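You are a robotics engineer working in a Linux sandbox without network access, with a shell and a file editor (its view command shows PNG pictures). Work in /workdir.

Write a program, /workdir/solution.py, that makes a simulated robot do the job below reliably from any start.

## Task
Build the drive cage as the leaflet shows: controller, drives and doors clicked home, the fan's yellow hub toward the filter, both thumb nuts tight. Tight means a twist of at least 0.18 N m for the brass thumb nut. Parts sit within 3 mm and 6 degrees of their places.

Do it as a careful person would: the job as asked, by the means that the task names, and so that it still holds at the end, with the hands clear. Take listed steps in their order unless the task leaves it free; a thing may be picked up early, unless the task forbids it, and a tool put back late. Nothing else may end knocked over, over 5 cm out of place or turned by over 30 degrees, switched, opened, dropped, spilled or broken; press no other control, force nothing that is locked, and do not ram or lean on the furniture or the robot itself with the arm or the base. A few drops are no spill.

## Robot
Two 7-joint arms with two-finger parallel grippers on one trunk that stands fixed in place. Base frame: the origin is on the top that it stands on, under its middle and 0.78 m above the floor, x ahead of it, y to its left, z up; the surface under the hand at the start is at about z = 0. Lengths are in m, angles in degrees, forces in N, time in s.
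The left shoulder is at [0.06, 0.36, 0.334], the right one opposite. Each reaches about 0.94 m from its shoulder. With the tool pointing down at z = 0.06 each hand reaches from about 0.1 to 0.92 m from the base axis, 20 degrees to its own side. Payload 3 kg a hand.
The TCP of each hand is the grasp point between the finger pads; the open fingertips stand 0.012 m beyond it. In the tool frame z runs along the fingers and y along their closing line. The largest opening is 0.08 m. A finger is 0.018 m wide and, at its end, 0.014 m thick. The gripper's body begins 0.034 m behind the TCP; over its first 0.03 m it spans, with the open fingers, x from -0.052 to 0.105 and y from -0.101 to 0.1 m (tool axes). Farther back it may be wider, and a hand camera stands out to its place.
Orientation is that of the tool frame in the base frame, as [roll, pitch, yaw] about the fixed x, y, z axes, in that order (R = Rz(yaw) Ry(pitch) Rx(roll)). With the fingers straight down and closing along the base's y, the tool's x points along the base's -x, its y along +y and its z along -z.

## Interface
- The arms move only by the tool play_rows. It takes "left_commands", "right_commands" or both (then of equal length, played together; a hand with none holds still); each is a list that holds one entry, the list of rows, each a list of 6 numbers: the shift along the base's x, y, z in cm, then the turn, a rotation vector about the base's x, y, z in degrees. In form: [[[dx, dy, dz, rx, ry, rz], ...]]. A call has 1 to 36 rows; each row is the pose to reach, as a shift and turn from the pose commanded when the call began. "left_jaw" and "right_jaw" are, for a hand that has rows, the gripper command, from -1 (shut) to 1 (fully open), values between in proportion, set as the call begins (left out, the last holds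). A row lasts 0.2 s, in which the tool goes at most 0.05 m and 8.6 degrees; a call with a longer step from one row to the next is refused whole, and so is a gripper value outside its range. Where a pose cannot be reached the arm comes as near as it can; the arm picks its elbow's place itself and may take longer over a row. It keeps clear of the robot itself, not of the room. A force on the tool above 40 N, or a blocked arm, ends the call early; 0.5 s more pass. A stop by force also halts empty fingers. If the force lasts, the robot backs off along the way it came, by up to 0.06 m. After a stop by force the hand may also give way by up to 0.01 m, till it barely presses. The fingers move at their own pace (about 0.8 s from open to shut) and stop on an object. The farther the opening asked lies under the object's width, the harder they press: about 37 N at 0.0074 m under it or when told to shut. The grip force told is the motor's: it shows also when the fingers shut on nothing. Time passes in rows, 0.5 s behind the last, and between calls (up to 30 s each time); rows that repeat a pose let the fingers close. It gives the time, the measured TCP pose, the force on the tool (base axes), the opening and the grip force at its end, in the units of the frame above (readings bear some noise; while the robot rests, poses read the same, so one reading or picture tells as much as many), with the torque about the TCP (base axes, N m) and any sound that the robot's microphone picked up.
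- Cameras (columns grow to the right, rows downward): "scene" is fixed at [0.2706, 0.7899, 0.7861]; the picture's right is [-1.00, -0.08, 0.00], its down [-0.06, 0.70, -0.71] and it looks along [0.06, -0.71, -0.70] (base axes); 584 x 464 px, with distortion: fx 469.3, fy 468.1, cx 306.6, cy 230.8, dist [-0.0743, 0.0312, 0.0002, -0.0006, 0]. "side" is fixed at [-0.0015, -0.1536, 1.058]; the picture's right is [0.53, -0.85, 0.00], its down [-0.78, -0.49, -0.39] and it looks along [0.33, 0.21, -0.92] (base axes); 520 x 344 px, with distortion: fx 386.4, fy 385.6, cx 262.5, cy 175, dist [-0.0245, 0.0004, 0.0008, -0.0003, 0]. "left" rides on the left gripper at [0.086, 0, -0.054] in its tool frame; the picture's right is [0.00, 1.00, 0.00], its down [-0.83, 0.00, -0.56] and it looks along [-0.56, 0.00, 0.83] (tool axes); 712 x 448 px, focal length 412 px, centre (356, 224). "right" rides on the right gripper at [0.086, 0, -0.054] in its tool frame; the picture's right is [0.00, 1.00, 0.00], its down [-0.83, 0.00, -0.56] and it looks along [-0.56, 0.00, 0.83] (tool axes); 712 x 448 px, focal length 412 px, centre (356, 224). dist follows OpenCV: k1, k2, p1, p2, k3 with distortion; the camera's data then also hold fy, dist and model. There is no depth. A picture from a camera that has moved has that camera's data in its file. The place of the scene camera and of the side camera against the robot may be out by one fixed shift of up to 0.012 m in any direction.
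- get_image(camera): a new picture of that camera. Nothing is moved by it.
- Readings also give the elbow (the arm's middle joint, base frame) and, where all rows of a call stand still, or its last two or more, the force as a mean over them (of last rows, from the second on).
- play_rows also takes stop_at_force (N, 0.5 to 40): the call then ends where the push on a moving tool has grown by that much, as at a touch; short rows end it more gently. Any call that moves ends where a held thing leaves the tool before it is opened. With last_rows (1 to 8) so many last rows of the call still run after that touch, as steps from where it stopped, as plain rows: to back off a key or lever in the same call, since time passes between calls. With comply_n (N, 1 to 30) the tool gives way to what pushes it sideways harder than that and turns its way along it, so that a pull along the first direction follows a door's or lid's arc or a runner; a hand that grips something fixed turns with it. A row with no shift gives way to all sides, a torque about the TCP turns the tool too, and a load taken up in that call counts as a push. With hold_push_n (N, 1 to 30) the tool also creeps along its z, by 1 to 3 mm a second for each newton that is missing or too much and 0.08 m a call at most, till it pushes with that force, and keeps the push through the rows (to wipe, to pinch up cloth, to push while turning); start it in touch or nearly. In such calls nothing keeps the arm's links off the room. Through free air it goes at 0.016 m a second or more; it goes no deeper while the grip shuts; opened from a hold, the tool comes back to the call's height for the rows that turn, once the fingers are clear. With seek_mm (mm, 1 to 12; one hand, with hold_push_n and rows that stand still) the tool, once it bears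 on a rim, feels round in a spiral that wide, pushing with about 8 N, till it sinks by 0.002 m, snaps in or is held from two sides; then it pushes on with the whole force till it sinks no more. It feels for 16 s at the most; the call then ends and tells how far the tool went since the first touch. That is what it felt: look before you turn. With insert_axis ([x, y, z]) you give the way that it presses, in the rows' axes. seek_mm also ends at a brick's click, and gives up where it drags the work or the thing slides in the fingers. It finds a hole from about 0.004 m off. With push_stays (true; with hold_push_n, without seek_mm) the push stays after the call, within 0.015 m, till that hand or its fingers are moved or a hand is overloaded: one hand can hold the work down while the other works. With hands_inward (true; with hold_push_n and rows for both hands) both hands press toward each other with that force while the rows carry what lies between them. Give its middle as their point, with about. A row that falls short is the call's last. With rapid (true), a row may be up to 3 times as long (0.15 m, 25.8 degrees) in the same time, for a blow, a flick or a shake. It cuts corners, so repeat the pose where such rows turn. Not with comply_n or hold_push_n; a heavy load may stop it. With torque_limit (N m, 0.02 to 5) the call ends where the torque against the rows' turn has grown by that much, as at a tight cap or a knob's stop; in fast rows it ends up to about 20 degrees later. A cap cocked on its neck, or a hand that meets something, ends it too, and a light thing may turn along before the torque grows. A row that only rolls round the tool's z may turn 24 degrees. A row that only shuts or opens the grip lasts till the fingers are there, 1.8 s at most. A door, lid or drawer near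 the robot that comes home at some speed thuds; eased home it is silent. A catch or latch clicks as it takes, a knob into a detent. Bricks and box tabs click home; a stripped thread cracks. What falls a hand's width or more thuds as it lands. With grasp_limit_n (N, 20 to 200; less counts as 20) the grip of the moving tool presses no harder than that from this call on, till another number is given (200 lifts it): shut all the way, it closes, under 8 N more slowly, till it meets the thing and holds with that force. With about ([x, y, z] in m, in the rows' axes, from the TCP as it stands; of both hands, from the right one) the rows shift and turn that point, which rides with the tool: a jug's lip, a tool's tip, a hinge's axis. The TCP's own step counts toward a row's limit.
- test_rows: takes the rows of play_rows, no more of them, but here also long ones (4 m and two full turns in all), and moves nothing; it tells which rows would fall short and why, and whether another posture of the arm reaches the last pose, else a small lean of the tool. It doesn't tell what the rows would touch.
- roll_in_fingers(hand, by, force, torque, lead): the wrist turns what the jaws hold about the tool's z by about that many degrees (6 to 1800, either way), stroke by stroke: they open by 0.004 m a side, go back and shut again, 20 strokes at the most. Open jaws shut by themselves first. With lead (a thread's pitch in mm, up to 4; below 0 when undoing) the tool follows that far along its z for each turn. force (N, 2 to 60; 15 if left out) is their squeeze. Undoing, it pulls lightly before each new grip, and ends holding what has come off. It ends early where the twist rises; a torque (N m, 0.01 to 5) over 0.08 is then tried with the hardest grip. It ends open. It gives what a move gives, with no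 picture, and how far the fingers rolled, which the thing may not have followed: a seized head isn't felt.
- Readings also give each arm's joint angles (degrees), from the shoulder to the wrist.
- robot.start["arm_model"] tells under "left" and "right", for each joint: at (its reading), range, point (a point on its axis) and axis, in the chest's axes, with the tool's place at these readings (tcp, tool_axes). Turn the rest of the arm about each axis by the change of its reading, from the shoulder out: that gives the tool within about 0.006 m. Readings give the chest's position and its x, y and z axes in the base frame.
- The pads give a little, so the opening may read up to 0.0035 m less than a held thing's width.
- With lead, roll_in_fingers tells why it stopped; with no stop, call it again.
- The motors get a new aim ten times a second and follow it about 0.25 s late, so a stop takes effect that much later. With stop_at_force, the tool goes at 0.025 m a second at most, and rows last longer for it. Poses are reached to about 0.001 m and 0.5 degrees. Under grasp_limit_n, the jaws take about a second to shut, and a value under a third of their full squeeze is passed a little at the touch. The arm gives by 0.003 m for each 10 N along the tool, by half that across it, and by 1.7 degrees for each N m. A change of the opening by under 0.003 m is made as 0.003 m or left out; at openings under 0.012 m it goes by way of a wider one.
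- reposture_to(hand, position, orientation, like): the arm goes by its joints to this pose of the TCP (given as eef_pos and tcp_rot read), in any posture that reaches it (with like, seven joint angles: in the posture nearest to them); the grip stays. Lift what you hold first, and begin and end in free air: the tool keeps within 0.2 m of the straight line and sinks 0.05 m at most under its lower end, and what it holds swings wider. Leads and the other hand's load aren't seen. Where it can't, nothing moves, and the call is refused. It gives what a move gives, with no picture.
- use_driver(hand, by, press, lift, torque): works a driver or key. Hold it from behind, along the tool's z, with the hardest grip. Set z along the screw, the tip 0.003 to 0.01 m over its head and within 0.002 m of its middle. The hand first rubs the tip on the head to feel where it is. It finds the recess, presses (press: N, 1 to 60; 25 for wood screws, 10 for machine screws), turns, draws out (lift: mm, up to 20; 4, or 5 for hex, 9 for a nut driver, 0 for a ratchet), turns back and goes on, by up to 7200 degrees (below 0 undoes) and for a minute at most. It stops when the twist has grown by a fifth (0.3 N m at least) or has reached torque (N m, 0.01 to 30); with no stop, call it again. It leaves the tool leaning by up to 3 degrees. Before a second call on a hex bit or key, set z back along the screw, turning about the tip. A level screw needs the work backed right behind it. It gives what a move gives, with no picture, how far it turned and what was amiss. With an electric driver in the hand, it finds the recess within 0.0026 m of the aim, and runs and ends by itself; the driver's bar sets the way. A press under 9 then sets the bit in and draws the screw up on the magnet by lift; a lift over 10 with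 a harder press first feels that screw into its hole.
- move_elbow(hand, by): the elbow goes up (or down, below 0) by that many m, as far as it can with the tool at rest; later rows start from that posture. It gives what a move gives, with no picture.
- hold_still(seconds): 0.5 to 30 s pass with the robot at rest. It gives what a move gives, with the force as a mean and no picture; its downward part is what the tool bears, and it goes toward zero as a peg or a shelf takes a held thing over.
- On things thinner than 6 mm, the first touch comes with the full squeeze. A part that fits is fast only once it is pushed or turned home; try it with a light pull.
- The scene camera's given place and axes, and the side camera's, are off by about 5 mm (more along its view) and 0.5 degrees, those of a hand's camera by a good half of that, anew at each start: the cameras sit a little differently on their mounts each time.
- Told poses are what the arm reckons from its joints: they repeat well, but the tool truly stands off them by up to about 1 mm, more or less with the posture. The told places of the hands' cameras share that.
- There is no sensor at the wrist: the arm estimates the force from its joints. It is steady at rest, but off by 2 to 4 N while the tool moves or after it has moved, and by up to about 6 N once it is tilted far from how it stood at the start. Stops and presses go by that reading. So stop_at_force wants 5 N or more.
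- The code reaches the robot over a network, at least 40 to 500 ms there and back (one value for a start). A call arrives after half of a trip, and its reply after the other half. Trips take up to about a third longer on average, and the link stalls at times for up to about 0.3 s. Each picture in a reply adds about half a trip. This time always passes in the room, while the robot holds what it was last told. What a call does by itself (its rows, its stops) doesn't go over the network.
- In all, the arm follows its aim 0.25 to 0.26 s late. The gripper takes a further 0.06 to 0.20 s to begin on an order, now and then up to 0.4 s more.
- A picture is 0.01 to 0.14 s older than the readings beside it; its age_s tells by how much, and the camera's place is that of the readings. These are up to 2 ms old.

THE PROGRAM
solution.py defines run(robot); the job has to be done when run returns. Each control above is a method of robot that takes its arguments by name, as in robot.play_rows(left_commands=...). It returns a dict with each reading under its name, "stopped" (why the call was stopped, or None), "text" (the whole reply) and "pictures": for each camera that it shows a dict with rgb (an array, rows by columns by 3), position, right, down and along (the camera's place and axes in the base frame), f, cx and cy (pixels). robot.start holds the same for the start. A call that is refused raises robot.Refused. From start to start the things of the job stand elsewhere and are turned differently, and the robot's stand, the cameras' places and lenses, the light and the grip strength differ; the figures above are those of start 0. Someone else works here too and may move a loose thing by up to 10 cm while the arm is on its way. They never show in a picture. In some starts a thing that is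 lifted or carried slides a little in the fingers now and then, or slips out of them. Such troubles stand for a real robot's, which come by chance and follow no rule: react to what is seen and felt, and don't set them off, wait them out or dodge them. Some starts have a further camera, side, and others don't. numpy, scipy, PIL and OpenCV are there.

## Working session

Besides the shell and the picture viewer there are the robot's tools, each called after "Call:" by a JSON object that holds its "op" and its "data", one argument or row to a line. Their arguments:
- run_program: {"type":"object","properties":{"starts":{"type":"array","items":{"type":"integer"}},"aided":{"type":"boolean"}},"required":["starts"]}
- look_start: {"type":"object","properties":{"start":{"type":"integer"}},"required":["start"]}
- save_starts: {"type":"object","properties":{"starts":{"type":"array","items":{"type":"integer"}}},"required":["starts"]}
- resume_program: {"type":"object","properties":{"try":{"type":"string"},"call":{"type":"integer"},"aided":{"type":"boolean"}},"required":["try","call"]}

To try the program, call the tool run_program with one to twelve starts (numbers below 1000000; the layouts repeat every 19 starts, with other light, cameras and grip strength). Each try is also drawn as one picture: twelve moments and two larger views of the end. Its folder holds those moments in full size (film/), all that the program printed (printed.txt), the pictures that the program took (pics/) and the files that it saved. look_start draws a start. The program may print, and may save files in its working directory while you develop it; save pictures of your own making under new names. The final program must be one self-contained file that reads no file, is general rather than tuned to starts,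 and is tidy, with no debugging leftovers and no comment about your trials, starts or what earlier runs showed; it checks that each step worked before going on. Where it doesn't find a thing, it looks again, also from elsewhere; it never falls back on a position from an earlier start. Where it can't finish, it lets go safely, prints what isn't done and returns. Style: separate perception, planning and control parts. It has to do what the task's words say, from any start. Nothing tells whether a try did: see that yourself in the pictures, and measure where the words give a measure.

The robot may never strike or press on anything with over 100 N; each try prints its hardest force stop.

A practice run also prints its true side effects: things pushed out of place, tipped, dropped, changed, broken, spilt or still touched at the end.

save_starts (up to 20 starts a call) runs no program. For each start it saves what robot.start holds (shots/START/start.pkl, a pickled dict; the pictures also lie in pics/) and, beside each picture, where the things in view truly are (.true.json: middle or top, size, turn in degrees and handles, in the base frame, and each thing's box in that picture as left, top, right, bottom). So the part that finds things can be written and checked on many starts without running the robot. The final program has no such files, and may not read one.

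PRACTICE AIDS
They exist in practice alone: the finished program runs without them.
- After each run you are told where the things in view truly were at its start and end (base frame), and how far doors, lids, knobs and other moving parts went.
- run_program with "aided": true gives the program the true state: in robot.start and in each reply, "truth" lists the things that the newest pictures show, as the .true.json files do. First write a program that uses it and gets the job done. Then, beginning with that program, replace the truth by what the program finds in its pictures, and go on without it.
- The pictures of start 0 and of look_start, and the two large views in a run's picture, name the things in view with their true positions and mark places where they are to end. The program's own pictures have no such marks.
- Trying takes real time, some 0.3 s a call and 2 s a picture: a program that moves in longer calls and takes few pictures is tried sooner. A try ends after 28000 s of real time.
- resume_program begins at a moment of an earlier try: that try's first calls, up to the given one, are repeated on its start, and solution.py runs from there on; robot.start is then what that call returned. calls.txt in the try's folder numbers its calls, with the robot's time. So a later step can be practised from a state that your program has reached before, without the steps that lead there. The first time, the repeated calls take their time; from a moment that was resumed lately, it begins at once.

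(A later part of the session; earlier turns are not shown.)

```bash
cd /workdir && cat src/j_motion.py src/b_shapes.py
```

```text
# ======================================================================================
# Control
# ======================================================================================

EMPTY_GAP = 0.0004  # shut fingers with nothing between them read less than this
NUT_TWIST, NUT_LEAD = 0.3, 1.0  # N m and mm


class Trouble(Exception):
    """A step didn't go as planned."""


class NoWay(Trouble):
    """An arm finds no route, or can't follow a straight line."""


def nearest_rotation(matrix):
    left, _, right = np.linalg.svd(np.asarray(matrix, float))
    return left @ right


def camera_axes(data):
    return nearest_rotation(np.c_[data["right"], data["down"], data["along"]])


class Arm:
    """The state of one arm. `aim` is the commanded pose and `tool` the measured one."""

    def __init__(self, hand, start):
        self.hand, self.load, self.grasp, self.opening = hand, None, None, 0.08
        chest = frame(start["chest position"], nearest_rotation(np.transpose(start["chest axes"])))
        self.linkage = Linkage(start["arm_model"][hand], chest)
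        self.body = ArmBody(self.linkage)
        self.side = np.sign(self.linkage.shoulder[1])
        self.read(start)
        self.aim = self.tool
        self.mount = inverse(self.tool) @ frame(start["pictures"][hand]["position"], camera_axes(start["pictures"][hand]))

    def read(self, reply):
        def value(name):
            return np.array(reply[f"{self.hand}_{name}"], float)

        self.q, self.gap, self.force = value("joint angles"), float(value("finger_gap")), value("force")
        self.tool = frame(value("eef_pos"), Rotation.from_euler("xyz", value("tcp_rot"), degrees=True).as_matrix())
        if self.load:
            self.load.pose = self.tool @ inverse(self.grasp.hold)

    def take(self, thing, grasp):
        """Notes that the fingers hold a thing where it now is."""
        thing.doubts *= thing is self.load
        self.load, self.grasp = thing, copy.copy(grasp)
        self.grasp.hold = inverse(thing.pose) @ self.tool

    def gear(self):
        """The hand and what it holds, in the tool frame."""
        held = HULLS[self.load.kind].at(inverse(self.grasp.hold)) if self.load else NO_BOXES
        return hand_boxes(self.gap) + held

    def boxes(self):
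        return self.body.boxes(self.q) + self.gear().at(self.tool)

    def holds_well(self):
        return self.grasp.fits(self.gap)


class Motion:
    """Moves the arms and takes their pictures."""

    def __init__(self, robot, arms, planner):
        self.robot, self.arms, self.planner = robot, arms, planner
        self.clicks = 0

    def call(self, control, **arguments):
        log_before()  #D
        reply = getattr(self.robot, control)(**arguments)
        for arm in self.arms:
            arm.read(reply)
        self.clicks += any(sound in str(reply.get("heard")) for sound in ("snap", "click"))
        log_reply(control, reply)  #D
        return reply

    def snap(self, arm):
        reply = self.robot.get_image(camera=arm.hand)
        data = reply["pictures"][arm.hand]
        other = self.planner.partner(arm)
        tool = frame(arm.tool[:3, 3], camera_axes(data) @ arm.mount[:3, :3].T)
        fingers = fingers_shape(arm.gap)
        around = MAST + arm.body.base + other.body.base + arm.body.boxes(arm.q, slice(3)) + other.boxes()
        picture = Picture(data, arm.hand, tool, arm.gap,
                          [(fingers, tool), (fingers_shape(other.gap), other.tool), (PALM_SHAPE, other.tool)],
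                          [carry(tool, solid.corners) for solid in fingers.solids] + list(around.corners()))
        log_picture(reply, picture)  #D
        return picture

    def move(self, arm, *goals, step=0.04, guard=None, opening=None):
        """Moves in straight lines through the goals. With `guard` it stops where the force has grown by so many
        newtons, and returns whether it got there."""
        poses = trace(arm.aim, *goals, step=step, turn_step=min(8.0, 400 * step))
        while poses:
            start, batch, poses = arm.aim, poses[:35], poses[35:]
            rows = [np.r_[(p[:3, 3] - start[:3, 3]) * 100, np.degrees(rotation_vector(p[:3, :3] @ start[:3, :3].T))].tolist()
                    for p in batch + batch[-1:]]
            arguments = {f"{arm.hand}_commands": [rows]}
            if guard:
                arguments["stop_at_force"] = guard
            if opening is not None:
                arguments[f"{arm.hand}_jaw"], arm.opening = float(np.clip(opening / 0.04 - 1, -1, 1)), opening
            reply = self.call("play_rows", **arguments)
            stopped, arm.aim = reply["stopped"], batch[-1]
            if stopped:
                self.stopped_on(arm, trace(start, *batch, step=0.2 * MM), stopped)
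                if guard and "the force on the tool" in stopped:
                    return False
                raise Trouble(f"the {arm.hand} arm was stopped: {stopped}")
            distance, angle = gap_between(arm.aim, arm.tool)
            if "out of reach" in reply["text"] and (distance > 0.002 or angle > 1.5):
                arm.aim = arm.tool
                raise NoWay(f"the {arm.hand} arm fell short")
        return True

    @staticmethod
    def stopped_on(arm, line, why):
        """After a stop the commanded pose is the measured one, or the nearest to it on the line."""
        nearest = min(line, key=lambda pose: np.linalg.norm(pose[:3, 3] - arm.tool[:3, 3]))
        arm.aim = nearest if "row's line" in why else arm.tool

    def set_fingers(self, arm, opening):
        if abs(opening - arm.gap) > MM:
            self.move(arm, arm.aim, opening=opening)

    def screw(self, arm, degrees):
        """Turns a nut between the fingers clockwise, following its thread. Returns whether the twist rose."""
        reply = self.call("roll_in_fingers", hand=arm.hand, by=float(degrees), force=15, torque=NUT_TWIST, lead=NUT_LEAD)
        self.note_roll(arm)
        log(" roll", reply["text"][:reply["text"].index("t: ")], reply["stopped"], arm.tool)  #D
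        return "rose to the torque" in reply["text"]

    def wrench(self, arm, torque):
        """Grips a nut hard and turns it slowly by a few degrees. Returns whether the twist reached a torque."""
        spare = arm.linkage.range[6, 1] - arm.q[6]
        self.move(arm, arm.aim @ turn("z", min(0.0, spare - 45)), opening=NUT_OPENING)
        self.move(arm, arm.aim, opening=0.0)
        rows = [[0, 0, 0, 0, 0, -angle] for angle in range(1, 17)]
        gripped, reply = arm.gap > 0.015, self.call("play_rows", torque_limit=torque, **{f"{arm.hand}_commands": [rows]})
        self.note_roll(arm)
        self.move(arm, arm.aim, opening=NUT_OPENING)
        return gripped and "the torque grew" in str(reply["stopped"])

    @staticmethod
    def note_roll(arm):
        arm.aim = frame(arm.tool[:3, 3], (arm.aim @ turn("z", heading(inverse(arm.aim) @ arm.tool)))[:3, :3])
        arm.opening = arm.gap

    def swing(self, arm, posture, pose):
        """Goes by the joints to a pose. Returns False if the robot refuses."""
        try:
            reply = self.call("reposture_to", hand=arm.hand, position=pose[:3, 3].tolist(), like=posture.tolist(),
                              orientation=Rotation.from_matrix(pose[:3, :3]).as_euler("xyz", degrees=True).tolist())
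        except self.robot.Refused:
            log("refused", arm.hand, arm.q, posture, traceback.format_exc().splitlines()[-1][-260:])  #D
            return False
        log(" swing", arm.hand, np.abs(arm.q - posture).max())  #D
        distance, angle = gap_between(pose, arm.tool)
        arm.aim = pose
        if reply["stopped"] or distance > 0.004 or angle > 2.5:
            arm.aim = arm.tool
            raise Trouble(f"the {arm.hand} arm didn't get there: {reply['stopped']}")
        return True

    def swing_partly(self, arm, posture):
        """Goes as much of the way to a posture as the robot agrees to. Returns False if that is none."""
        return any(self.swing(arm, q, arm.linkage.state(q)[0][0])
                   for q in (arm.q + share * (posture - arm.q) for share in (0.5, 0.25)) if np.abs(q - arm.q).max() > 6)

    def reach(self, way, may_disturb=True):
        """Brings an arm to the start of a way. The other arm stands aside where it is too near."""
        arm, planner = way.arm, self.planner
        partner, room, banned, refused = planner.partner(arm), planner.room([arm.load]), [], False
        needed = planner.whole_sweep(arm, way.postures, way.gear)
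        for _ in range(14):
            around = room if may_disturb else room + partner.boxes().grown(8)
            near = planner.shortcut(way, around)
            route = [] if near is not None else planner.route(arm, way.postures[0], arm.gear(), around, banned)
            if route is None:
                break
            postures = near if near is not None else np.vstack(
                [planner.swing(arm, a, b) for a, b in zip([arm.q] + route, route)])
            if may_disturb and not self.stand_aside(partner, needed + planner.whole_sweep(arm, postures, arm.gear())):
                may_disturb = False
                if not (self.stand_aside(partner, needed) or self.park(arm) and self.stand_aside(partner, needed)):
                    break
            elif near is not None:
                self.move(arm, way.poses[0])
                return
            elif self.swing(arm, route[0], way.poses[0] if len(route) == 1 else arm.linkage.state(route[0])[0][0]):
                if len(route) == 1:
                    return
                banned = []
            elif may_disturb and not refused:
                refused = True
                self.park(partner, (needed + planner.whole_sweep(arm, postures, arm.gear())).grown(80))
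            elif not self.swing_partly(arm, route[0]):
                banned.append(route[0])
        raise NoWay(f"there is no free way for the {arm.hand} arm")

    def reach_any(self, ways, may_disturb=True):
        """Goes to the first of a few ways that there is a route to; returns it, or None."""
        for way in itertools.islice(ways, 4):
            try:
                self.reach(way, may_disturb)
                return way
            except NoWay:
                pass
        return None

    def park(self, arm, avoid=NO_BOXES):
        """Takes an arm to a waiting posture outside some room. Returns False if it can't."""
        ways = self.planner.parkings(arm, avoid + self.planner.partner(arm).boxes().grown(12))
        return self.reach_any(ways, may_disturb=False) is not None

    def stand_aside(self, arm, needed):
        """Gets an arm out of the room that the other one needs, by a wide margin if that is possible."""
        return (needed.clears(arm.boxes(), 0.025) or self.park(arm, needed.grown(35))
                or needed.clears(arm.boxes(), 0.7 * ARMS_MARGIN) or self.park(arm, needed.grown(ARMS_MARGIN / MM)))

    def rise(self, arm):
        """Takes a hand up into free air by the first of some straight ways that is clear."""
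        room = self.planner.room([arm.load])
        for back in (0.0, 0.04, 0.1):
            away = arm.aim @ shift(z=-back)
            poses = [away, raised(away, arm.gear())]
            hands = hand_boxes(arm.gap).at(trace(arm.aim, *poses))
            if hands.clearance(room) > min(0.0, hand_boxes(arm.gap).at(arm.aim).clearance(room)) - MM:
                break
        else:
            poses = [raised(arm.aim, arm.gear())]
        try:
            self.move(arm, *poses, step=0.02)
        except NoWay:
            self.park(arm)


# --- The shapes. The cage's x runs from the controller to the filter, its y to the studs' side and
# --- its z up from the table. Each part has the cage's axes when it is in place.

COLOURS = {  # as an upward face looks where the table shows as TABLE_GREY
    "black": (42, 41, 42), "slate": (58, 58, 61), "green": (54, 138, 68), "red": (120, 38, 34),
    "yellow": (170, 145, 28), "white": (180, 175, 165), "blue": (42, 85, 154), "orange": (180, 86, 42),
    "brass": (140, 115, 48), "steel": (111, 116, 128), "silver": (150, 150, 152), "grey": (128, 128, 130),
    "tan": (100, 92, 75), "shade": (19, 24, 21), "finger": (200, 205, 210), "paper": (200, 188, 172),
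}
TABLE_GREY = 102.0
RIM, POST_TOP, STUD_TOP = 128.0, 135.8, 156.0
STUDS = ((-100.0, 22.0), (100.0, 22.0))
BAYS = (-50.0, -26.0, -2.0, 22.0)
GUIDES = [(-76.0, 2.2, "red")] + [(x, 7.6, "green") for x in BAYS] + [(52.0, 15.6, "yellow"), (80.0, 5.6, "white")]


def cage_shape():
    solids = [box(pm(104), pm(38), (10, 18), "shade", plain=True), box(pm(124), pm(52), (0, 10), "tan", plain=True)]
    for s in (-1, 1):
        solids += [box(pm(106), (38 * s, 40 * s), (10, RIM - 1.7), "steel"),
                   box((104 * s, 106 * s), pm(38), (10, RIM - 1.7), "steel"),
                   prism([(35.4 * s, 122), (35.4 * s, 126), (37.4 * s, RIM), (40.1 * s, RIM), (40.1 * s, 126.5),
                          (38 * s, 122)], 0, pm(94), "black"),
                   box(pm(94), (37.8 * s, 38 * s), (18, 122), "shade", plain=True)]
        for (x, width, colour), t in itertools.product(GUIDES, (-1, 1)):
            inner, outer = x + t * width / 2, x + t * (width / 2 + 3.2)
            solids.append(prism([(inner, 18), (inner, RIM - 2.4), (inner + 2.2 * t, RIM - 0.1), (outer, RIM - 1.1),
                                 (outer, 18)], 1, (30.8 * s, 35.6 * s), colour))
    for x, y in STUDS:
        solids += [box((x - 6.5, x + 6.5), (y - 9, y + 9), (105, POST_TOP), "steel", bevel=0.8),
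                   disc((x, y), 3, 2, (POST_TOP, STUD_TOP), "silver", sides=8, plain=True)]
    return Shape(solids, spacing=2.5)


def fingers_shape(gap):
    """Both fingers in the tool frame at an opening."""
    solids = []
    for s in (-1, 1):
        face = gap / MM / 2
        solids += [box(pm(9.2), (s * (face + 2.5), s * (face + 9.1)), (-3, 8.9), "black"),
                   box(pm(9.2), (s * face, s * (face + 2.5)), (-3, 8.9), "black", plain=True),
                   box(pm(9.2), (s * face, s * (face + 9.1)), (-7, -3), "black", plain=True),
                   box(pm(9.2), (s * (face + 9.1), s * (face + 13.7)), (-7, 8.9), "finger", plain=True),
                   prism([(s * (face + 7), -6.5), (s * (face + 14), -6.5), (s * (face + 26), -24),
                          (s * (face + 26), -36), (s * (face + 16), -36), (s * (face + 16), -22)],
                         0, pm(10.5), "finger", plain=True)]
    return Shape(solids, spacing=1.0)


def rest_shape(half_length, half_width, height, *holders):
    """A plate with holders, each given by its x and y ranges."""
    return Shape([box(pm(half_length), pm(half_width), (0, 8), "grey")]
                 + [box(xs, ys, (8, height), "grey", plain=True) for xs, ys in holders], spacing=4)


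CAGE = cage_shape()
CAGE_DEPTHS = Shape([box(pm(104), pm(38), (10, 85), "shade", plain=True)])  # too dark to show a part's edges
SHAPES = {
    "cage": CAGE,
    "leaflet": Shape([prism([(-93, 0), (-90, 0), (53, 265), (50, 265)], 0, pm(210), "paper")], spacing=10),
    "drive rest": rest_shape(98, 50, 28, *[((x - 7, x + 7), pm(39)) for x in (-78, -43, -12, 18, 48, 78)]),
    "fan rest": rest_shape(105, 50, 20, ((66, 88), pm(39)), *[((x - 6.5, x + 6.5), pm(39)) for x in (-79, -43, -7, 29)]),
    "bar rest": rest_shape(120, 40, 15, *[((x - 4, x + 4), (7, 33)) for x in pm(61)]),
    "controller": Shape([box((-4, -2.4), pm(35), pm(55), "red"),
                         box((-2.4, 4), pm(19.5), (3, 52.5), "slate", plain=True),
                         box((-4.05, -2.35), pm(28), (-55.05, -49), "yellow")]
                        + [box((-2.5, -2.35), (y - 6, y + 6), (-25.5, -11.5), "slate") for y in (-16, 0, 16)]),
    "drive": Shape([box(pm(3.5), pm(35), (-44.7, 50), "slate", bevel=1.0),
                    box(pm(3.55), (-30, -14), (-30.3, 50.05), "green"),
                    box((3, 3.55), (-9, 31.5), (-23, 37.5), "silver")]
                   + [box(pm(3.5), ys, (-50, -44), "slate", bevel=1.0) for ys in ((-35, -30), (8, 35))]),
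    "fan": Shape([prism(clipped(35, 35, 1.8), 0, pm(7.5), "slate", bevel=0.3),
                  disc((0, 0), 12.9, 0, (7, 7.55), "yellow")]),
    "filter": Shape([box(pm(2.5), pm(35), (-64, 45.5), "white", bevel=0.8),
                     box(pm(2.5), (-27.8, -4), (45.5, 64.2), "white", bevel=0.8),
                     box(pm(2.55), pm(28.8), (-5.7, 36.8), "slate"),
                     box(pm(2.55), pm(28.8), (-55, -12.8), "slate")]),
    "door": Shape([box(pm(11), pm(40), (-8.7, -0.9), "black", bevel=1.0),
                   box(pm(3.5), pm(34.7), (-14.5, -8.7), "black"),
                   box(pm(4), (-34.3, -2.3), (-0.9, 14.4), "blue", bevel=1.0)]),
    "bar": Shape([prism(clipped(110, 9, 1.2), 2, pm(4), "orange", bevel=0.3)]
                 + [disc((x, 0), 3.4, 2, pm(4.02), "shade", sides=12) for x in pm(100)]),
    "nut": Shape([disc((0, 0), 12.8, 2, (-2.5, 6.5), "brass", sides=20),
                  disc((0, 0), 6, 2, (-6.5, -2.5), "brass", sides=12, plain=True),
                  disc((0, 0), 3.3, 2, (6, 6.52), "shade", sides=12)]),
}
RESTS = {"controller": ("drive rest", (42, 0)), "fan": ("fan rest", (-77, 0)), "bar": ("bar rest", (0, -20))}


class Place:
    """Where a part belongs in the cage's frame. It meets the cage at the height `mouth`, and may be let go
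    up to `drop` above its place; `symmetries` are turns that leave it the same."""

    def __init__(self, kind, position, mouth, drop, clicks=False, symmetries=(np.eye(4),)):
        self.kind, self.pose, self.clicks, self.symmetries = kind, shift(*np.array(position) * MM), clicks, symmetries
        self.entry = mouth * MM - SHAPES[kind].corners[:, 2].min() - self.pose[2, 3]
        self.drop = drop * MM


def leaflet_places():
    """All places in the leaflet's order."""
    return ([Place("controller", (-72.8, 0, 75), RIM, 80, clicks=True)]
            + [Place("drive", (x, 0, 70), RIM, 80, clicks=True) for x in BAYS]
            + [Place("fan", (52, 0, 97), RIM, 40), Place("filter", (80, 0, 84), RIM, 80)]
            + [Place("door", (x, 0, 136.7), RIM, 0, clicks=True) for x in BAYS]
            + [Place("bar", (0, STUDS[0][1], POST_TOP + 4), STUD_TOP, 9, symmetries=(np.eye(4), turn("z", 180)))]
            + [Place("nut", (x, y, POST_TOP + 14.5), STUD_TOP, 6, symmetries=[turn("z", a) for a in range(0, 360, 30)])
               for x, y in STUDS])
```

```bash
cd /workdir && cat src/d_search.py src/d_tumbled.py
```

```text
# --- Searching the table. Each colour of the shapes belongs to a tint that can be told apart in a picture.

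TINTS = ("black", "dark", "green", "red", "gold", "white", "blue", "orange", "cream", "paper", "table")
TINT_OF = {"black": "black", "slate": "dark", "green": "green", "red": "red", "yellow": "gold",
           "brass": "gold", "white": "white", "blue": "blue", "orange": "orange", "tan": "cream", "paper": "paper"}


def ramp(values, low, high):
    return np.clip((values - low) / (high - low), 0, 1)


def tint_maps(rgb):
    """For each pixel and tint, how well they agree: 0 to 255."""
    hue, saturation, value = cv2.split(cv2.cvtColor(np.maximum(rgb, 1), cv2.COLOR_RGB2HSV))

    def band(centre, half, least_saturation, least_value):
        return (ramp(np.abs((hue - centre + 180) % 360 - 180), half + 6, half) * ramp(value, least_value - 12, least_value)
                * ramp(saturation, 0.6 * least_saturation, least_saturation))

    maps = {"green": band(132, 24, 0.4, 48), "red": band(0, 9, 0.42, 45), "gold": band(48, 12, 0.42, 55),
            "blue": band(216, 9, 0.52, 60), "orange": band(21, 8, 0.55, 70),
            "white": ramp(value, 125, 160) * ramp(saturation, 0.35, 0.22),
            "cream": np.maximum(band(32, 18, 0.1, 80), ramp(value, 145, 170)) * ramp(saturation, 0.45, 0.35),
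            "table": ramp(saturation, 0.16, 0.08) * ramp(value, 45, 65)}
    dull = 1 - np.max([maps[t] for t in ("green", "red", "gold", "blue")], 0)
    maps["black"], maps["dark"] = dull * ramp(value, 72, 52), dull * ramp(value, 90, 70)
    maps["paper"] = ndimage.grey_closing(ndimage.grey_opening(maps["cream"], 3), 61)  # the drawings are filled in
    return np.stack([(255 * maps[t]).astype(np.uint8) for t in TINTS], -1)


class Scan:
    """A sight in the base frame prepared for searching: its tints, and how far it sees past known things.
    What is dark beyond the table's extent is the floor."""

    def __init__(self, sight, extent):
        self.sight, picture = sight, sight.picture
        self.to_camera = inverse(sight.camera)
        self.maps = tint_maps(picture.rgb)
        rays = picture.rays(np.stack(np.meshgrid(*map(np.arange, picture.size)), -1)[::4, ::4]) @ sight.camera[:3, :3].T
        ground = sight.camera[:2, 3] + rays[..., :2] * sight.camera[2, 3] / np.maximum(-rays[..., 2:], 1e-3)
        on_table = np.all(np.abs(ground - np.mean(extent, 1)) < np.ptp(extent, axis=1) / 2 + 0.01, -1).astype(np.uint8)
        self.on_table = cv2.resize(on_table, picture.size, interpolation=cv2.INTER_NEAREST)
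        for tint in ("black", "dark"):
            self.maps[..., TINTS.index(tint)] *= self.on_table
        hidden = np.zeros(picture.rgb.shape[:2], np.uint8)
        for corners in picture.robot:
            local = carry(self.to_camera, corners)
            if local[:, 2].min() > 0.005:
                cv2.fillConvexPoly(hidden, cv2.convexHull(picture.project(local).astype(np.int32)), 1)
        self.reach = np.where(cv2.dilate(hidden, np.ones((11, 11), np.uint8)) > 0, 0, 9).astype(np.float16)

    def explain(self, shape, pose):
        """Takes a known body into account: nothing is looked for in it or behind it."""
        picture = self.sight.picture
        corners = picture.project(carry(self.to_camera @ pose, shape.corners))
        low, high = (np.clip(c, 0, picture.size).astype(int) for c in (corners.min(0) - 4, corners.max(0) + 4))
        if (high - low).min() < 4:
            return
        pixels = np.stack(np.meshgrid(np.arange(low[0], high[0], 2), np.arange(low[1], high[1], 2)), -1)
        depth = self.sight.render([(shape, pose)], pixels.reshape(-1, 2))[0].reshape(pixels.shape[:2])
        depth = cv2.erode(np.minimum(depth - 8 * MM, 9).astype(np.float32), np.ones((3, 3), np.uint8))
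        patch = self.reach[low[1]:high[1], low[0]:high[0]]
        patch[:] = np.minimum(patch, depth.repeat(2, 0).repeat(2, 1)[:patch.shape[0], :patch.shape[1]])

    def tint(self, at, index):
        """How well the pixels at some rows and columns agree with a tint: 0 to 1."""
        return self.maps[(*at, index)] / 255

    def read(self, points):
        """The rows and columns of points in the picture, and whether it shows them."""
        picture, local = self.sight.picture, carry(self.to_camera, points)
        pixels = picture.project(local)
        column, row = np.moveaxis(np.rint(np.clip(pixels, 0, picture.size - 1)).astype(int), -1, 0)
        seen = picture.shows(pixels) & (local[..., 2] > 0.03) & (np.linalg.norm(local, axis=-1) < self.reach[row, column])
        return (row, column), seen


class Stance:
    """One way in which a part can rest, with sample points of how it then looks from each direction.
    Its pose is given by x, y, the height of what it stands on, and its heading."""

    STEP, SIDE, SAMPLES = 0.22, 9, 30

    def __init__(self, kind, rotation, mark_mm, mark_tint, yaws=360):
        self.kind, self.shape, self.yaws = kind, SHAPES[kind], yaws
        heights = carry(rotation, self.shape.corners)[:, 2]
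        self.pose, self.top = shift(z=-heights.min()) @ rotation, np.ptp(heights)
        self.tilt = tilt_of(rotation)
        self.steady = self.tilt > 0 or kind in ("fan", "bar", "nut")  # the others topple easily when upright
        self.bases = (0.0, 0.008, 0.015)[:2 + (kind == "bar")]  # the table, a rest's plate, the saddles on it
        if not self.steady and kind != "door":
            self.bases = (0.008,)
        self.mark, self.mark_tint = carry(self.pose, np.array(mark_mm) * MM), TINTS.index(mark_tint)
        self.solid_tints = np.array([TINTS.index(TINT_OF[s.colour]) if s.colour in TINT_OF else -1
                                     for s in self.shape.solids] + [-1])
        self.groups = [t for t in np.unique(self.solid_tints) if t >= 0] + [-1]  # the last group lies outside
        count = (self.SIDE ** 2, len(self.groups) * self.SAMPLES)
        self.points, self.tints, self.weights = np.zeros(count + (3,)), np.zeros(count, int), np.zeros(count)
        self.ready = np.zeros(count[0], bool)

    def placed(self, x, y, z, yaw):
        return shift(x, y, z) @ turn("z", yaw) @ self.pose

    def sample(self, key):
        """Samples each tint of the part, and the surroundings, as they show from one direction."""
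        flat = (np.array(divmod(key, self.SIDE)) - self.SIDE // 2) * self.STEP
        toward = unit(np.r_[flat, np.sqrt(max(0.1, 1 - flat @ flat))])
        centre, corners = carry(self.pose, self.shape.centre), carry(self.pose, self.shape.corners)
        u = unit(np.cross([0, 1, 0], toward))
        v, pitch = np.cross(toward, u), max(0.8 * MM, self.shape.radius / 70)
        a, b = np.meshgrid(*[np.arange(w.min() - 7 * pitch, w.max() + 7 * pitch, pitch)
                             for w in ((corners - centre) @ u, (corners - centre) @ v)])
        eye = centre + toward
        rays = unit(centre + a[..., None] * u + b[..., None] * v - eye)
        depth, which, normal = self.shape.cast(carry(inverse(self.pose), eye), rays.reshape(-1, 3) @ self.pose[:3, :3])
        depth, which, upward = (w.reshape(a.shape) for w in (depth, which, normal @ self.pose[2, :3]))
        away, nearest = ndimage.distance_transform_edt(which < 0, return_indices=True)
        points, tints = eye + rays * depth[tuple(nearest)][..., None], self.solid_tints[which[tuple(nearest)]]
        exposed = np.exp((points[..., 2] - self.top) / (0.03 if self.top < 0.2 else 1.0))  # low points may be hidden
        exposed *= np.where(which < 0, 1, 0.1 + 0.9 * np.clip(upward, 0, 1))  # and sides lie in the shade
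        for g, tint in enumerate(self.groups):
            inside = (which >= 0) & (tints == tint)
            where = inside if tint >= 0 else (away > 2) & (away < 6) & (tints >= 0)
            area = np.cumsum(exposed[where]) * pitch ** 2
            if len(area):
                picks = np.searchsorted(area, (np.arange(self.SAMPLES) * 0.618 + 0.3) % 1 * area[-1])
                part = slice(g * self.SAMPLES, (g + 1) * self.SAMPLES)
                self.points[key, part], self.tints[key, part] = points[where][picks], tints[where][picks]
                self.weights[key, part] = min(1.0, area[-1] / (60 * MM ** 2))
        self.ready[key] = True

    def scores(self, places, scans):
        """How well the scans bear out the part at each place (rows of x, y, z, yaw): 0 to 1."""
        spin = np.exp(1j * np.radians(places[:, 3]))
        shape = (len(places), len(self.groups))
        agreed, weighed, framed = np.zeros(shape), np.zeros(shape), np.zeros(shape)
        for scan in scans:
            middle = places[:, :3] + [0, 0, self.top / 2]
            near = np.flatnonzero(scan.sight.picture.shows(scan.sight.picture.project(carry(scan.to_camera, middle)),
                                                           -self.shape.radius * 1200))
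            toward = unit(scan.sight.camera[:3, 3] - middle[near])
            flat = (toward[:, 0] + 1j * toward[:, 1]) / spin[near] / self.STEP
            row, column = (np.clip(np.rint(w) + self.SIDE // 2, 0, self.SIDE - 1).astype(int) for w in (flat.real, flat.imag))
            keys = row * self.SIDE + column
            for key in np.unique(keys[~self.ready[keys]]):
                self.sample(key)
            points = self.points[keys]
            turned = (points[..., 0] + 1j * points[..., 1]) * spin[near, None]
            at, seen = scan.read(np.stack([turned.real, turned.imag, points[..., 2]], -1) + places[near, None, :3])
            values, table = scan.tint(at, self.tints[keys]), scan.tint(at, TINTS.index("table"))
            values[:, -self.SAMPLES:] = ((1 - values) * (0.4 + 0.6 * table))[:, -self.SAMPLES:]
            seen &= (scan.reach[at] > 8) | (self.tints[keys] != TINTS.index("dark"))  # that may be what lies behind
            weights = (seen * self.weights[keys]).reshape(len(near), len(self.groups), self.SAMPLES)
            agreed[near] += (values.reshape(weights.shape) * weights).mean(2)
            weighed[near] += weights.mean(2)
            framed[near] += ((seen | (scan.reach[at] > 0) & (scan.reach[at] < 8)) * self.weights[keys]).reshape(weights.shape).mean(2)
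        counts, open_share = np.minimum(1, weighed / 0.25), weighed.sum(1) / np.maximum(framed.sum(1), 1e-3)
        needed = [self.groups.index(self.mark_tint), -1]
        counts[:, needed], weighed[:, needed] = 1.5, np.maximum(weighed[:, needed], 0.5)
        fits = np.log(0.05 + 0.95 * agreed / np.maximum(weighed, 1e-3))
        plainly_seen = np.sqrt(np.minimum(1, 2 * open_share)) if TINTS[self.mark_tint] == "dark" else 1
        return np.exp((counts * fits).sum(1) / counts.sum(1)) * plainly_seen

    def seeds(self, scans, region, base, occupied):
        """Free points in the region (x and y ranges) where the scans show the part's mark at its height."""
        spacing = 0.004 if self.shape.radius < 0.2 else 0.02
        x, y = np.meshgrid(*[np.arange(low, high, spacing) for low, high in region])
        points = np.stack([x, y, np.full(x.shape, self.mark[2] + base)], -1)
        share, views = np.zeros(x.shape), np.zeros(x.shape)
        for scan in scans:
            at, seen = scan.read(points)
            seen &= (scan.reach[at] > 8) | (TINTS[self.mark_tint] != "dark")
            share, views = share + seen * scan.tint(at, self.mark_tint), views + seen
        share = cv2.GaussianBlur(share / np.maximum(views, 1), (0, 0), 0.7)
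        merit = share - 0.9 * cv2.GaussianBlur(share, (0, 0), 6)
        ridges = merit >= np.minimum(ndimage.maximum_filter(merit, (1, 3)), ndimage.maximum_filter(merit, (3, 1)))
        points = points[ridges & (share > 0.2)][np.argsort(-merit[ridges & (share > 0.2)])[:3000]]
        return points[Boxes.dots(points).clearances(occupied, far=0.002) > -2 * MM][:500]

    def search(self, scans, region, base, occupied, count):
        """The best places in the region, each as (score, pose)."""
        marks = self.seeds(scans, region, base, occupied)
        yaws = np.arange(0, self.yaws, 12.0 if self.shape.radius < 0.1 else 5.0)
        back = np.exp(1j * np.radians(yaws)) * (self.mark[0] + 1j * self.mark[1])
        places = np.stack(np.broadcast_arrays(marks[:, :1] - back.real, marks[:, 1:2] - back.imag, base, yaws), -1)
        places = places.reshape(-1, 4)
        scores = np.concatenate([self.scores(places[i:i + 1500], scans) for i in range(0, len(places), 1500)] or [[]])
        likely = np.argsort(-scores)[:2000]
        if len(likely):
            gaps = HULLS[self.kind].at([self.placed(*place) for place in places[likely]]).clearances(occupied, far=0.0)
            places, scores = places[likely], scores[likely] * (gaps.reshape(len(likely), -1).min(1) > -6 * MM)
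        found, random = [], np.random.default_rng(0)
        while len(found) < count and scores.max(initial=0) > 0.2:
            best = places[scores.argmax()]
            scores[(np.linalg.norm(places[:, :2] - best[:2], axis=1) < 0.012 + self.shape.radius / 10)
                   & (np.abs((places[:, 3] - best[3] + self.yaws / 2) % self.yaws - self.yaws / 2) < 40)] = 0
            size, stride = 1.0, max(3 * MM, self.shape.radius / 15)
            while size > 0.15:
                trials = best + size * random.normal(size=(50, 4)) * [stride, stride, 2 * MM * (self.top < 0.04), 4]
                trials[0], trials[:, 2] = best, np.clip(trials[:, 2], 0, 0.02)
                merits = self.scores(trials, scans)
                best, size = trials[merits.argmax()], size * (1.0 if merits.max() > merits[0] + 0.01 else 0.6)
            found.append((merits.max(), self.placed(*best)))
        return found


def lying(kind, mark_mm, mark_tint, tilts, yaws=360):
    return [Stance(kind, turn("y", tilt), mark_mm, mark_tint, yaws) for tilt in tilts]


STANCES = {
    "cage": lying("cage", (-76, -33, 127), "red", (0,)),
    "leaflet": lying("leaflet", (180, -80, 25), "paper", (0,)),
    "controller": lying("controller", (-3.2, 27, 50), "red", (0, 90, -90)),
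    "drive": lying("drive", (0, -22, 49), "green", (0, 90, -90)),
    "fan": lying("fan", (0, 0, 33), "dark", (0, 90, -90)),
    "filter": lying("filter", (0, -16, 61), "white", (0, 90, -90)),
    "door": lying("door", (0, -18, 8), "blue", (90, -90, 35, -35, 115, -115, 0)),
    "bar": lying("bar", (0, 0, 4), "orange", (0,), yaws=180),
    "nut": lying("nut", (8, 0, 5), "gold", (0,), yaws=12),
}


# --- A part that has fallen may lie in any way, so it is looked for in all six degrees of freedom.

LOOKALIKES = {"fan": [turn("x", angle) for angle in (0, 90, 180, 270)], "bar": [np.eye(4), turn("x", 180)]}


@functools.cache
def patches_of(kind):
    """Even samples of a part's surface: their points, normals, tints and weights. Rare tints weigh more."""
    shape, rows = SHAPES[kind], []
    low, size, solid_tints = shape.corners.min(0), np.ptp(shape.corners, axis=0), STANCES[kind][0].solid_tints
    for axis, side in grid(range(3), (-1, 1)):
        scatter = (np.arange(int(160 / size[axis] / np.sum(1 / size)))[:, None] * [0.8192, 0.6710, 0.5497] + 0.5) % 1
        eye = shape.centre + 5 * side * np.eye(3)[axis]
        rays = unit(low + size * scatter - eye)
        depth, which, normal = shape.cast(eye, rays)
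        hit = (solid_tints[which] >= 0) & (side * normal[:, axis] > 0.7)
        rows.append(np.c_[eye + rays[hit] * depth[hit, None], normal[hit], solid_tints[which[hit]]])
    rows = np.vstack(rows)
    rows = rows[(kind != "filter") | (rows[:, 6] == TINTS.index("white"))]  # its mesh may look like the table
    tints = rows[:, 6].astype(int)
    weights = np.maximum(np.bincount(tints)[tints], 12) ** -0.5
    return rows[:, :3] - shape.centre, rows[:, 3:6], tints, weights / weights.sum()


class Strays(Scan):
    """A scan that also tells how badly each pixel agrees with what is known to be there: 0 to 1."""

    def __init__(self, sight, extent):
        super().__init__(sight, extent)
        size = sight.picture.size
        pixels = np.stack(np.meshgrid(*[np.arange(1, side, 3) for side in size]), -1)
        depth, body, _, colour = (a.reshape(pixels.shape[:2] + a.shape[1:])
                                  for a in sight.render(sight.others, pixels.reshape(-1, 2)))
        expected = tint_maps(colour.astype(np.float32))
        expected[np.isin(body, [i for i, (shape, _) in enumerate(sight.others) if shape is SHAPES["leaflet"]])] = 255
        expected = cv2.resize(ndimage.maximum_filter(expected, (3, 3, 1)), size, interpolation=cv2.INTER_NEAREST)
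        table, white, dark = map(TINTS.index, ("table", "white", "dark"))
        expected[..., table] = np.minimum(expected[..., table], 255 - self.maps[..., [white, dark]].max(-1))
        self.strange = (1 - np.minimum(self.maps, expected).max(-1) / 255) * np.where(self.on_table, 1.0, 0.4)
        depth = cv2.resize(np.minimum(depth + 2 * MM, 9).astype(np.float32), size, interpolation=cv2.INTER_NEAREST)
        self.reach = np.minimum(self.reach, depth)


def stray_votes(scans, tint, points, blur):
    """How well the scans agree that something unknown of a tint is at each point: 0 to 1."""
    votes, views = np.zeros(len(points)), np.zeros(len(points))
    for scan in scans:
        stray = cv2.GaussianBlur(ndimage.grey_opening(scan.strange * scan.maps[..., tint] / 255, 3), (0, 0), blur)
        at, seen = scan.read(points)
        votes, views = votes + seen * np.log(stray[at] + 0.01), views + seen
    return np.exp(votes / np.maximum(views, 1)) * (views / len(scans)) ** 2


def lattice(ranges, pitch):
    return np.stack(np.meshgrid(*[np.arange(low, high, pitch) for low, high in ranges]), -1).reshape(-1, len(ranges))


def stray_spot(kind, scans, region, shunned):
    """The point of a region where the scans show most of a part's tints that nothing known accounts for; or None."""
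    points, blur = lattice([*region, (0.004, 0.09)], 0.008), min(SHAPES[kind].radius, 0.05) * 300
    tints, mark = np.unique(patches_of(kind)[2]), STANCES[kind][0].mark_tint
    merits = sum(stray_votes(scans, tint, points, blur) * (1.0 if tint == mark else 0.4) for tint in tints)
    for spot in shunned:
        merits[np.linalg.norm(points[:, :2] - spot[:2], axis=1) < 0.05] = 0
    best = np.argmax(merits * (1 - 3 * points[:, 2]))
    return points[best] if merits[best] > 0.15 else None


def likeness(kind, turns, middles, scans, spot):
    """How many more pixels speak for than against a part in each of some poses near a spot."""
    points, normals, tints, weights = patches_of(kind)
    points, normals = points @ turns.transpose(0, 2, 1) + middles[:, None], normals @ turns.transpose(0, 2, 1)
    total = -20 * np.maximum(0, -points[..., 2].min(1) - 2 * MM)  # nothing sinks into the table
    for scan in scans:
        eye, (at, seen) = scan.sight.camera[:3, 3], scan.read(points)
        shown = np.maximum(0, np.sum(normals * unit(eye - middles)[:, None], -1)) * seen * weights
        agreement = 0.75 * scan.tint(at, tints) + 0.25 * np.max([scan.tint(at, t) for t in np.unique(tints)], 0)
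        nearness = np.sum((eye - spot) ** 2) / np.sum((eye - middles) ** 2, 1)
        total += (shown * (agreement + 0.65 * scan.strange[at] - 1.0)).sum(1) * nearness / len(scans)
    return total


def first_guesses(kind, scans, guess, random):
    """Turns and middles of poses at random: some near a guess, and some with a sample on a stray of its tint."""
    shape, (points, _, tints, _) = SHAPES[kind], patches_of(kind)
    spot, reach = carry(guess, shape.centre), 0.04 + shape.radius
    turns = [Rotation.from_rotvec(0.3 * random.normal(size=(1200, 3))).as_matrix() @ guess[:3, :3]]
    middles = [spot + 0.013 * random.normal(size=(1200, 3))]
    room = lattice([*np.c_[spot - reach, spot + reach][:2], (0.002, max(0.13, spot[2] + 0.06))], 0.004)
    for tint in np.unique(tints):
        votes = stray_votes(scans, tint, room, 1.5) ** 3 + 1e-9
        count = int(np.clip(3 * votes.sum(), 50, 1500))
        turns.append(Rotation.random(count, random).as_matrix())
        middles.append(random.choice(room, count, p=votes / votes.sum())
                       - np.einsum("nab,nb->na", turns[-1], random.choice(points[tints == tint], count)))
    return np.vstack(turns), np.vstack(middles)


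def tumbled_poses(kind, scans, guess):
    """Different poses in which a part looks like what the scans show, the best first. Many are tried at random,
    and the better ones are improved step by step."""
    shape, random = SHAPES[kind], np.random.default_rng(0)
    spot, (turns, middles) = carry(guess, shape.centre), first_guesses(kind, scans, guess, random)
    merits = likeness(kind, turns, middles, scans, spot)
    for count, size in zip((120, 100, 80, 60, 50, 40, 30, *[24] * 13), np.geomspace(1, 0.1, 20)):
        kept = []
        for index in np.argsort(-merits)[:600]:
            if len(kept) < count and not np.any((np.sum(turns[kept] * turns[index], (1, 2)) > 2.85) & (
                    np.linalg.norm(middles[kept] - middles[index], axis=1) < shape.radius / 5)):
                kept.append(index)
        steps = random.normal(size=(len(kept), 16, 6)) * size * (np.arange(16) > 0)[:, None]
        turns = Rotation.from_rotvec(0.25 * steps[..., 3:].reshape(-1, 3)).as_matrix() @ turns[kept].repeat(16, 0)
        middles = (middles[kept, None] + (0.003 + shape.radius / 10) * steps[..., :3]).reshape(-1, 3)
        merits = likeness(kind, turns, middles, scans, spot)
    best = merits.reshape(-1, 16).argmax(1) + 16 * np.arange(len(kept))
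    return [frame(middles[i], turns[i]) @ shift(*-shape.centre) for i in best[np.argsort(-merits[best])]]


def locate(kind, scans, guess, occupied):
    """The best fit of a part that lies anyhow near a guessed pose, or None."""
    shape, sights, best = SHAPES[kind], [scan.sight for scan in scans], (0.0, None)
    for pose in tumbled_poses(kind, scans, guess)[:10]:
        fit = fit_pose(shape, pose, sights, (6, 6, 6, 8, 8, 8), (10, 6, 4, 3, 2))
        merit = likeness(kind, fit.pose[None, :3, :3], carry(fit.pose, shape.centre)[None], scans, pose[:3, 3])[0]
        log("  tumbled", pose, merit * 100, fit.support, fit.count, fit.pose, HULLS[kind].at(fit.pose).clearance(occupied) / MM)  #D
        score = fit.support * fit.count / (fit.count + 100) * np.sqrt(max(merit, 0))
        if score > best[0] and merit > 0.01 and HULLS[kind].at(fit.pose).clears(occupied, -8 * MM):
            fit.pose, fit.merit = min((fit.pose @ T for T in LOOKALIKES.get(kind, [np.eye(4)])), key=tilt_of), merit
            best = score, fit
    return best[1]
```

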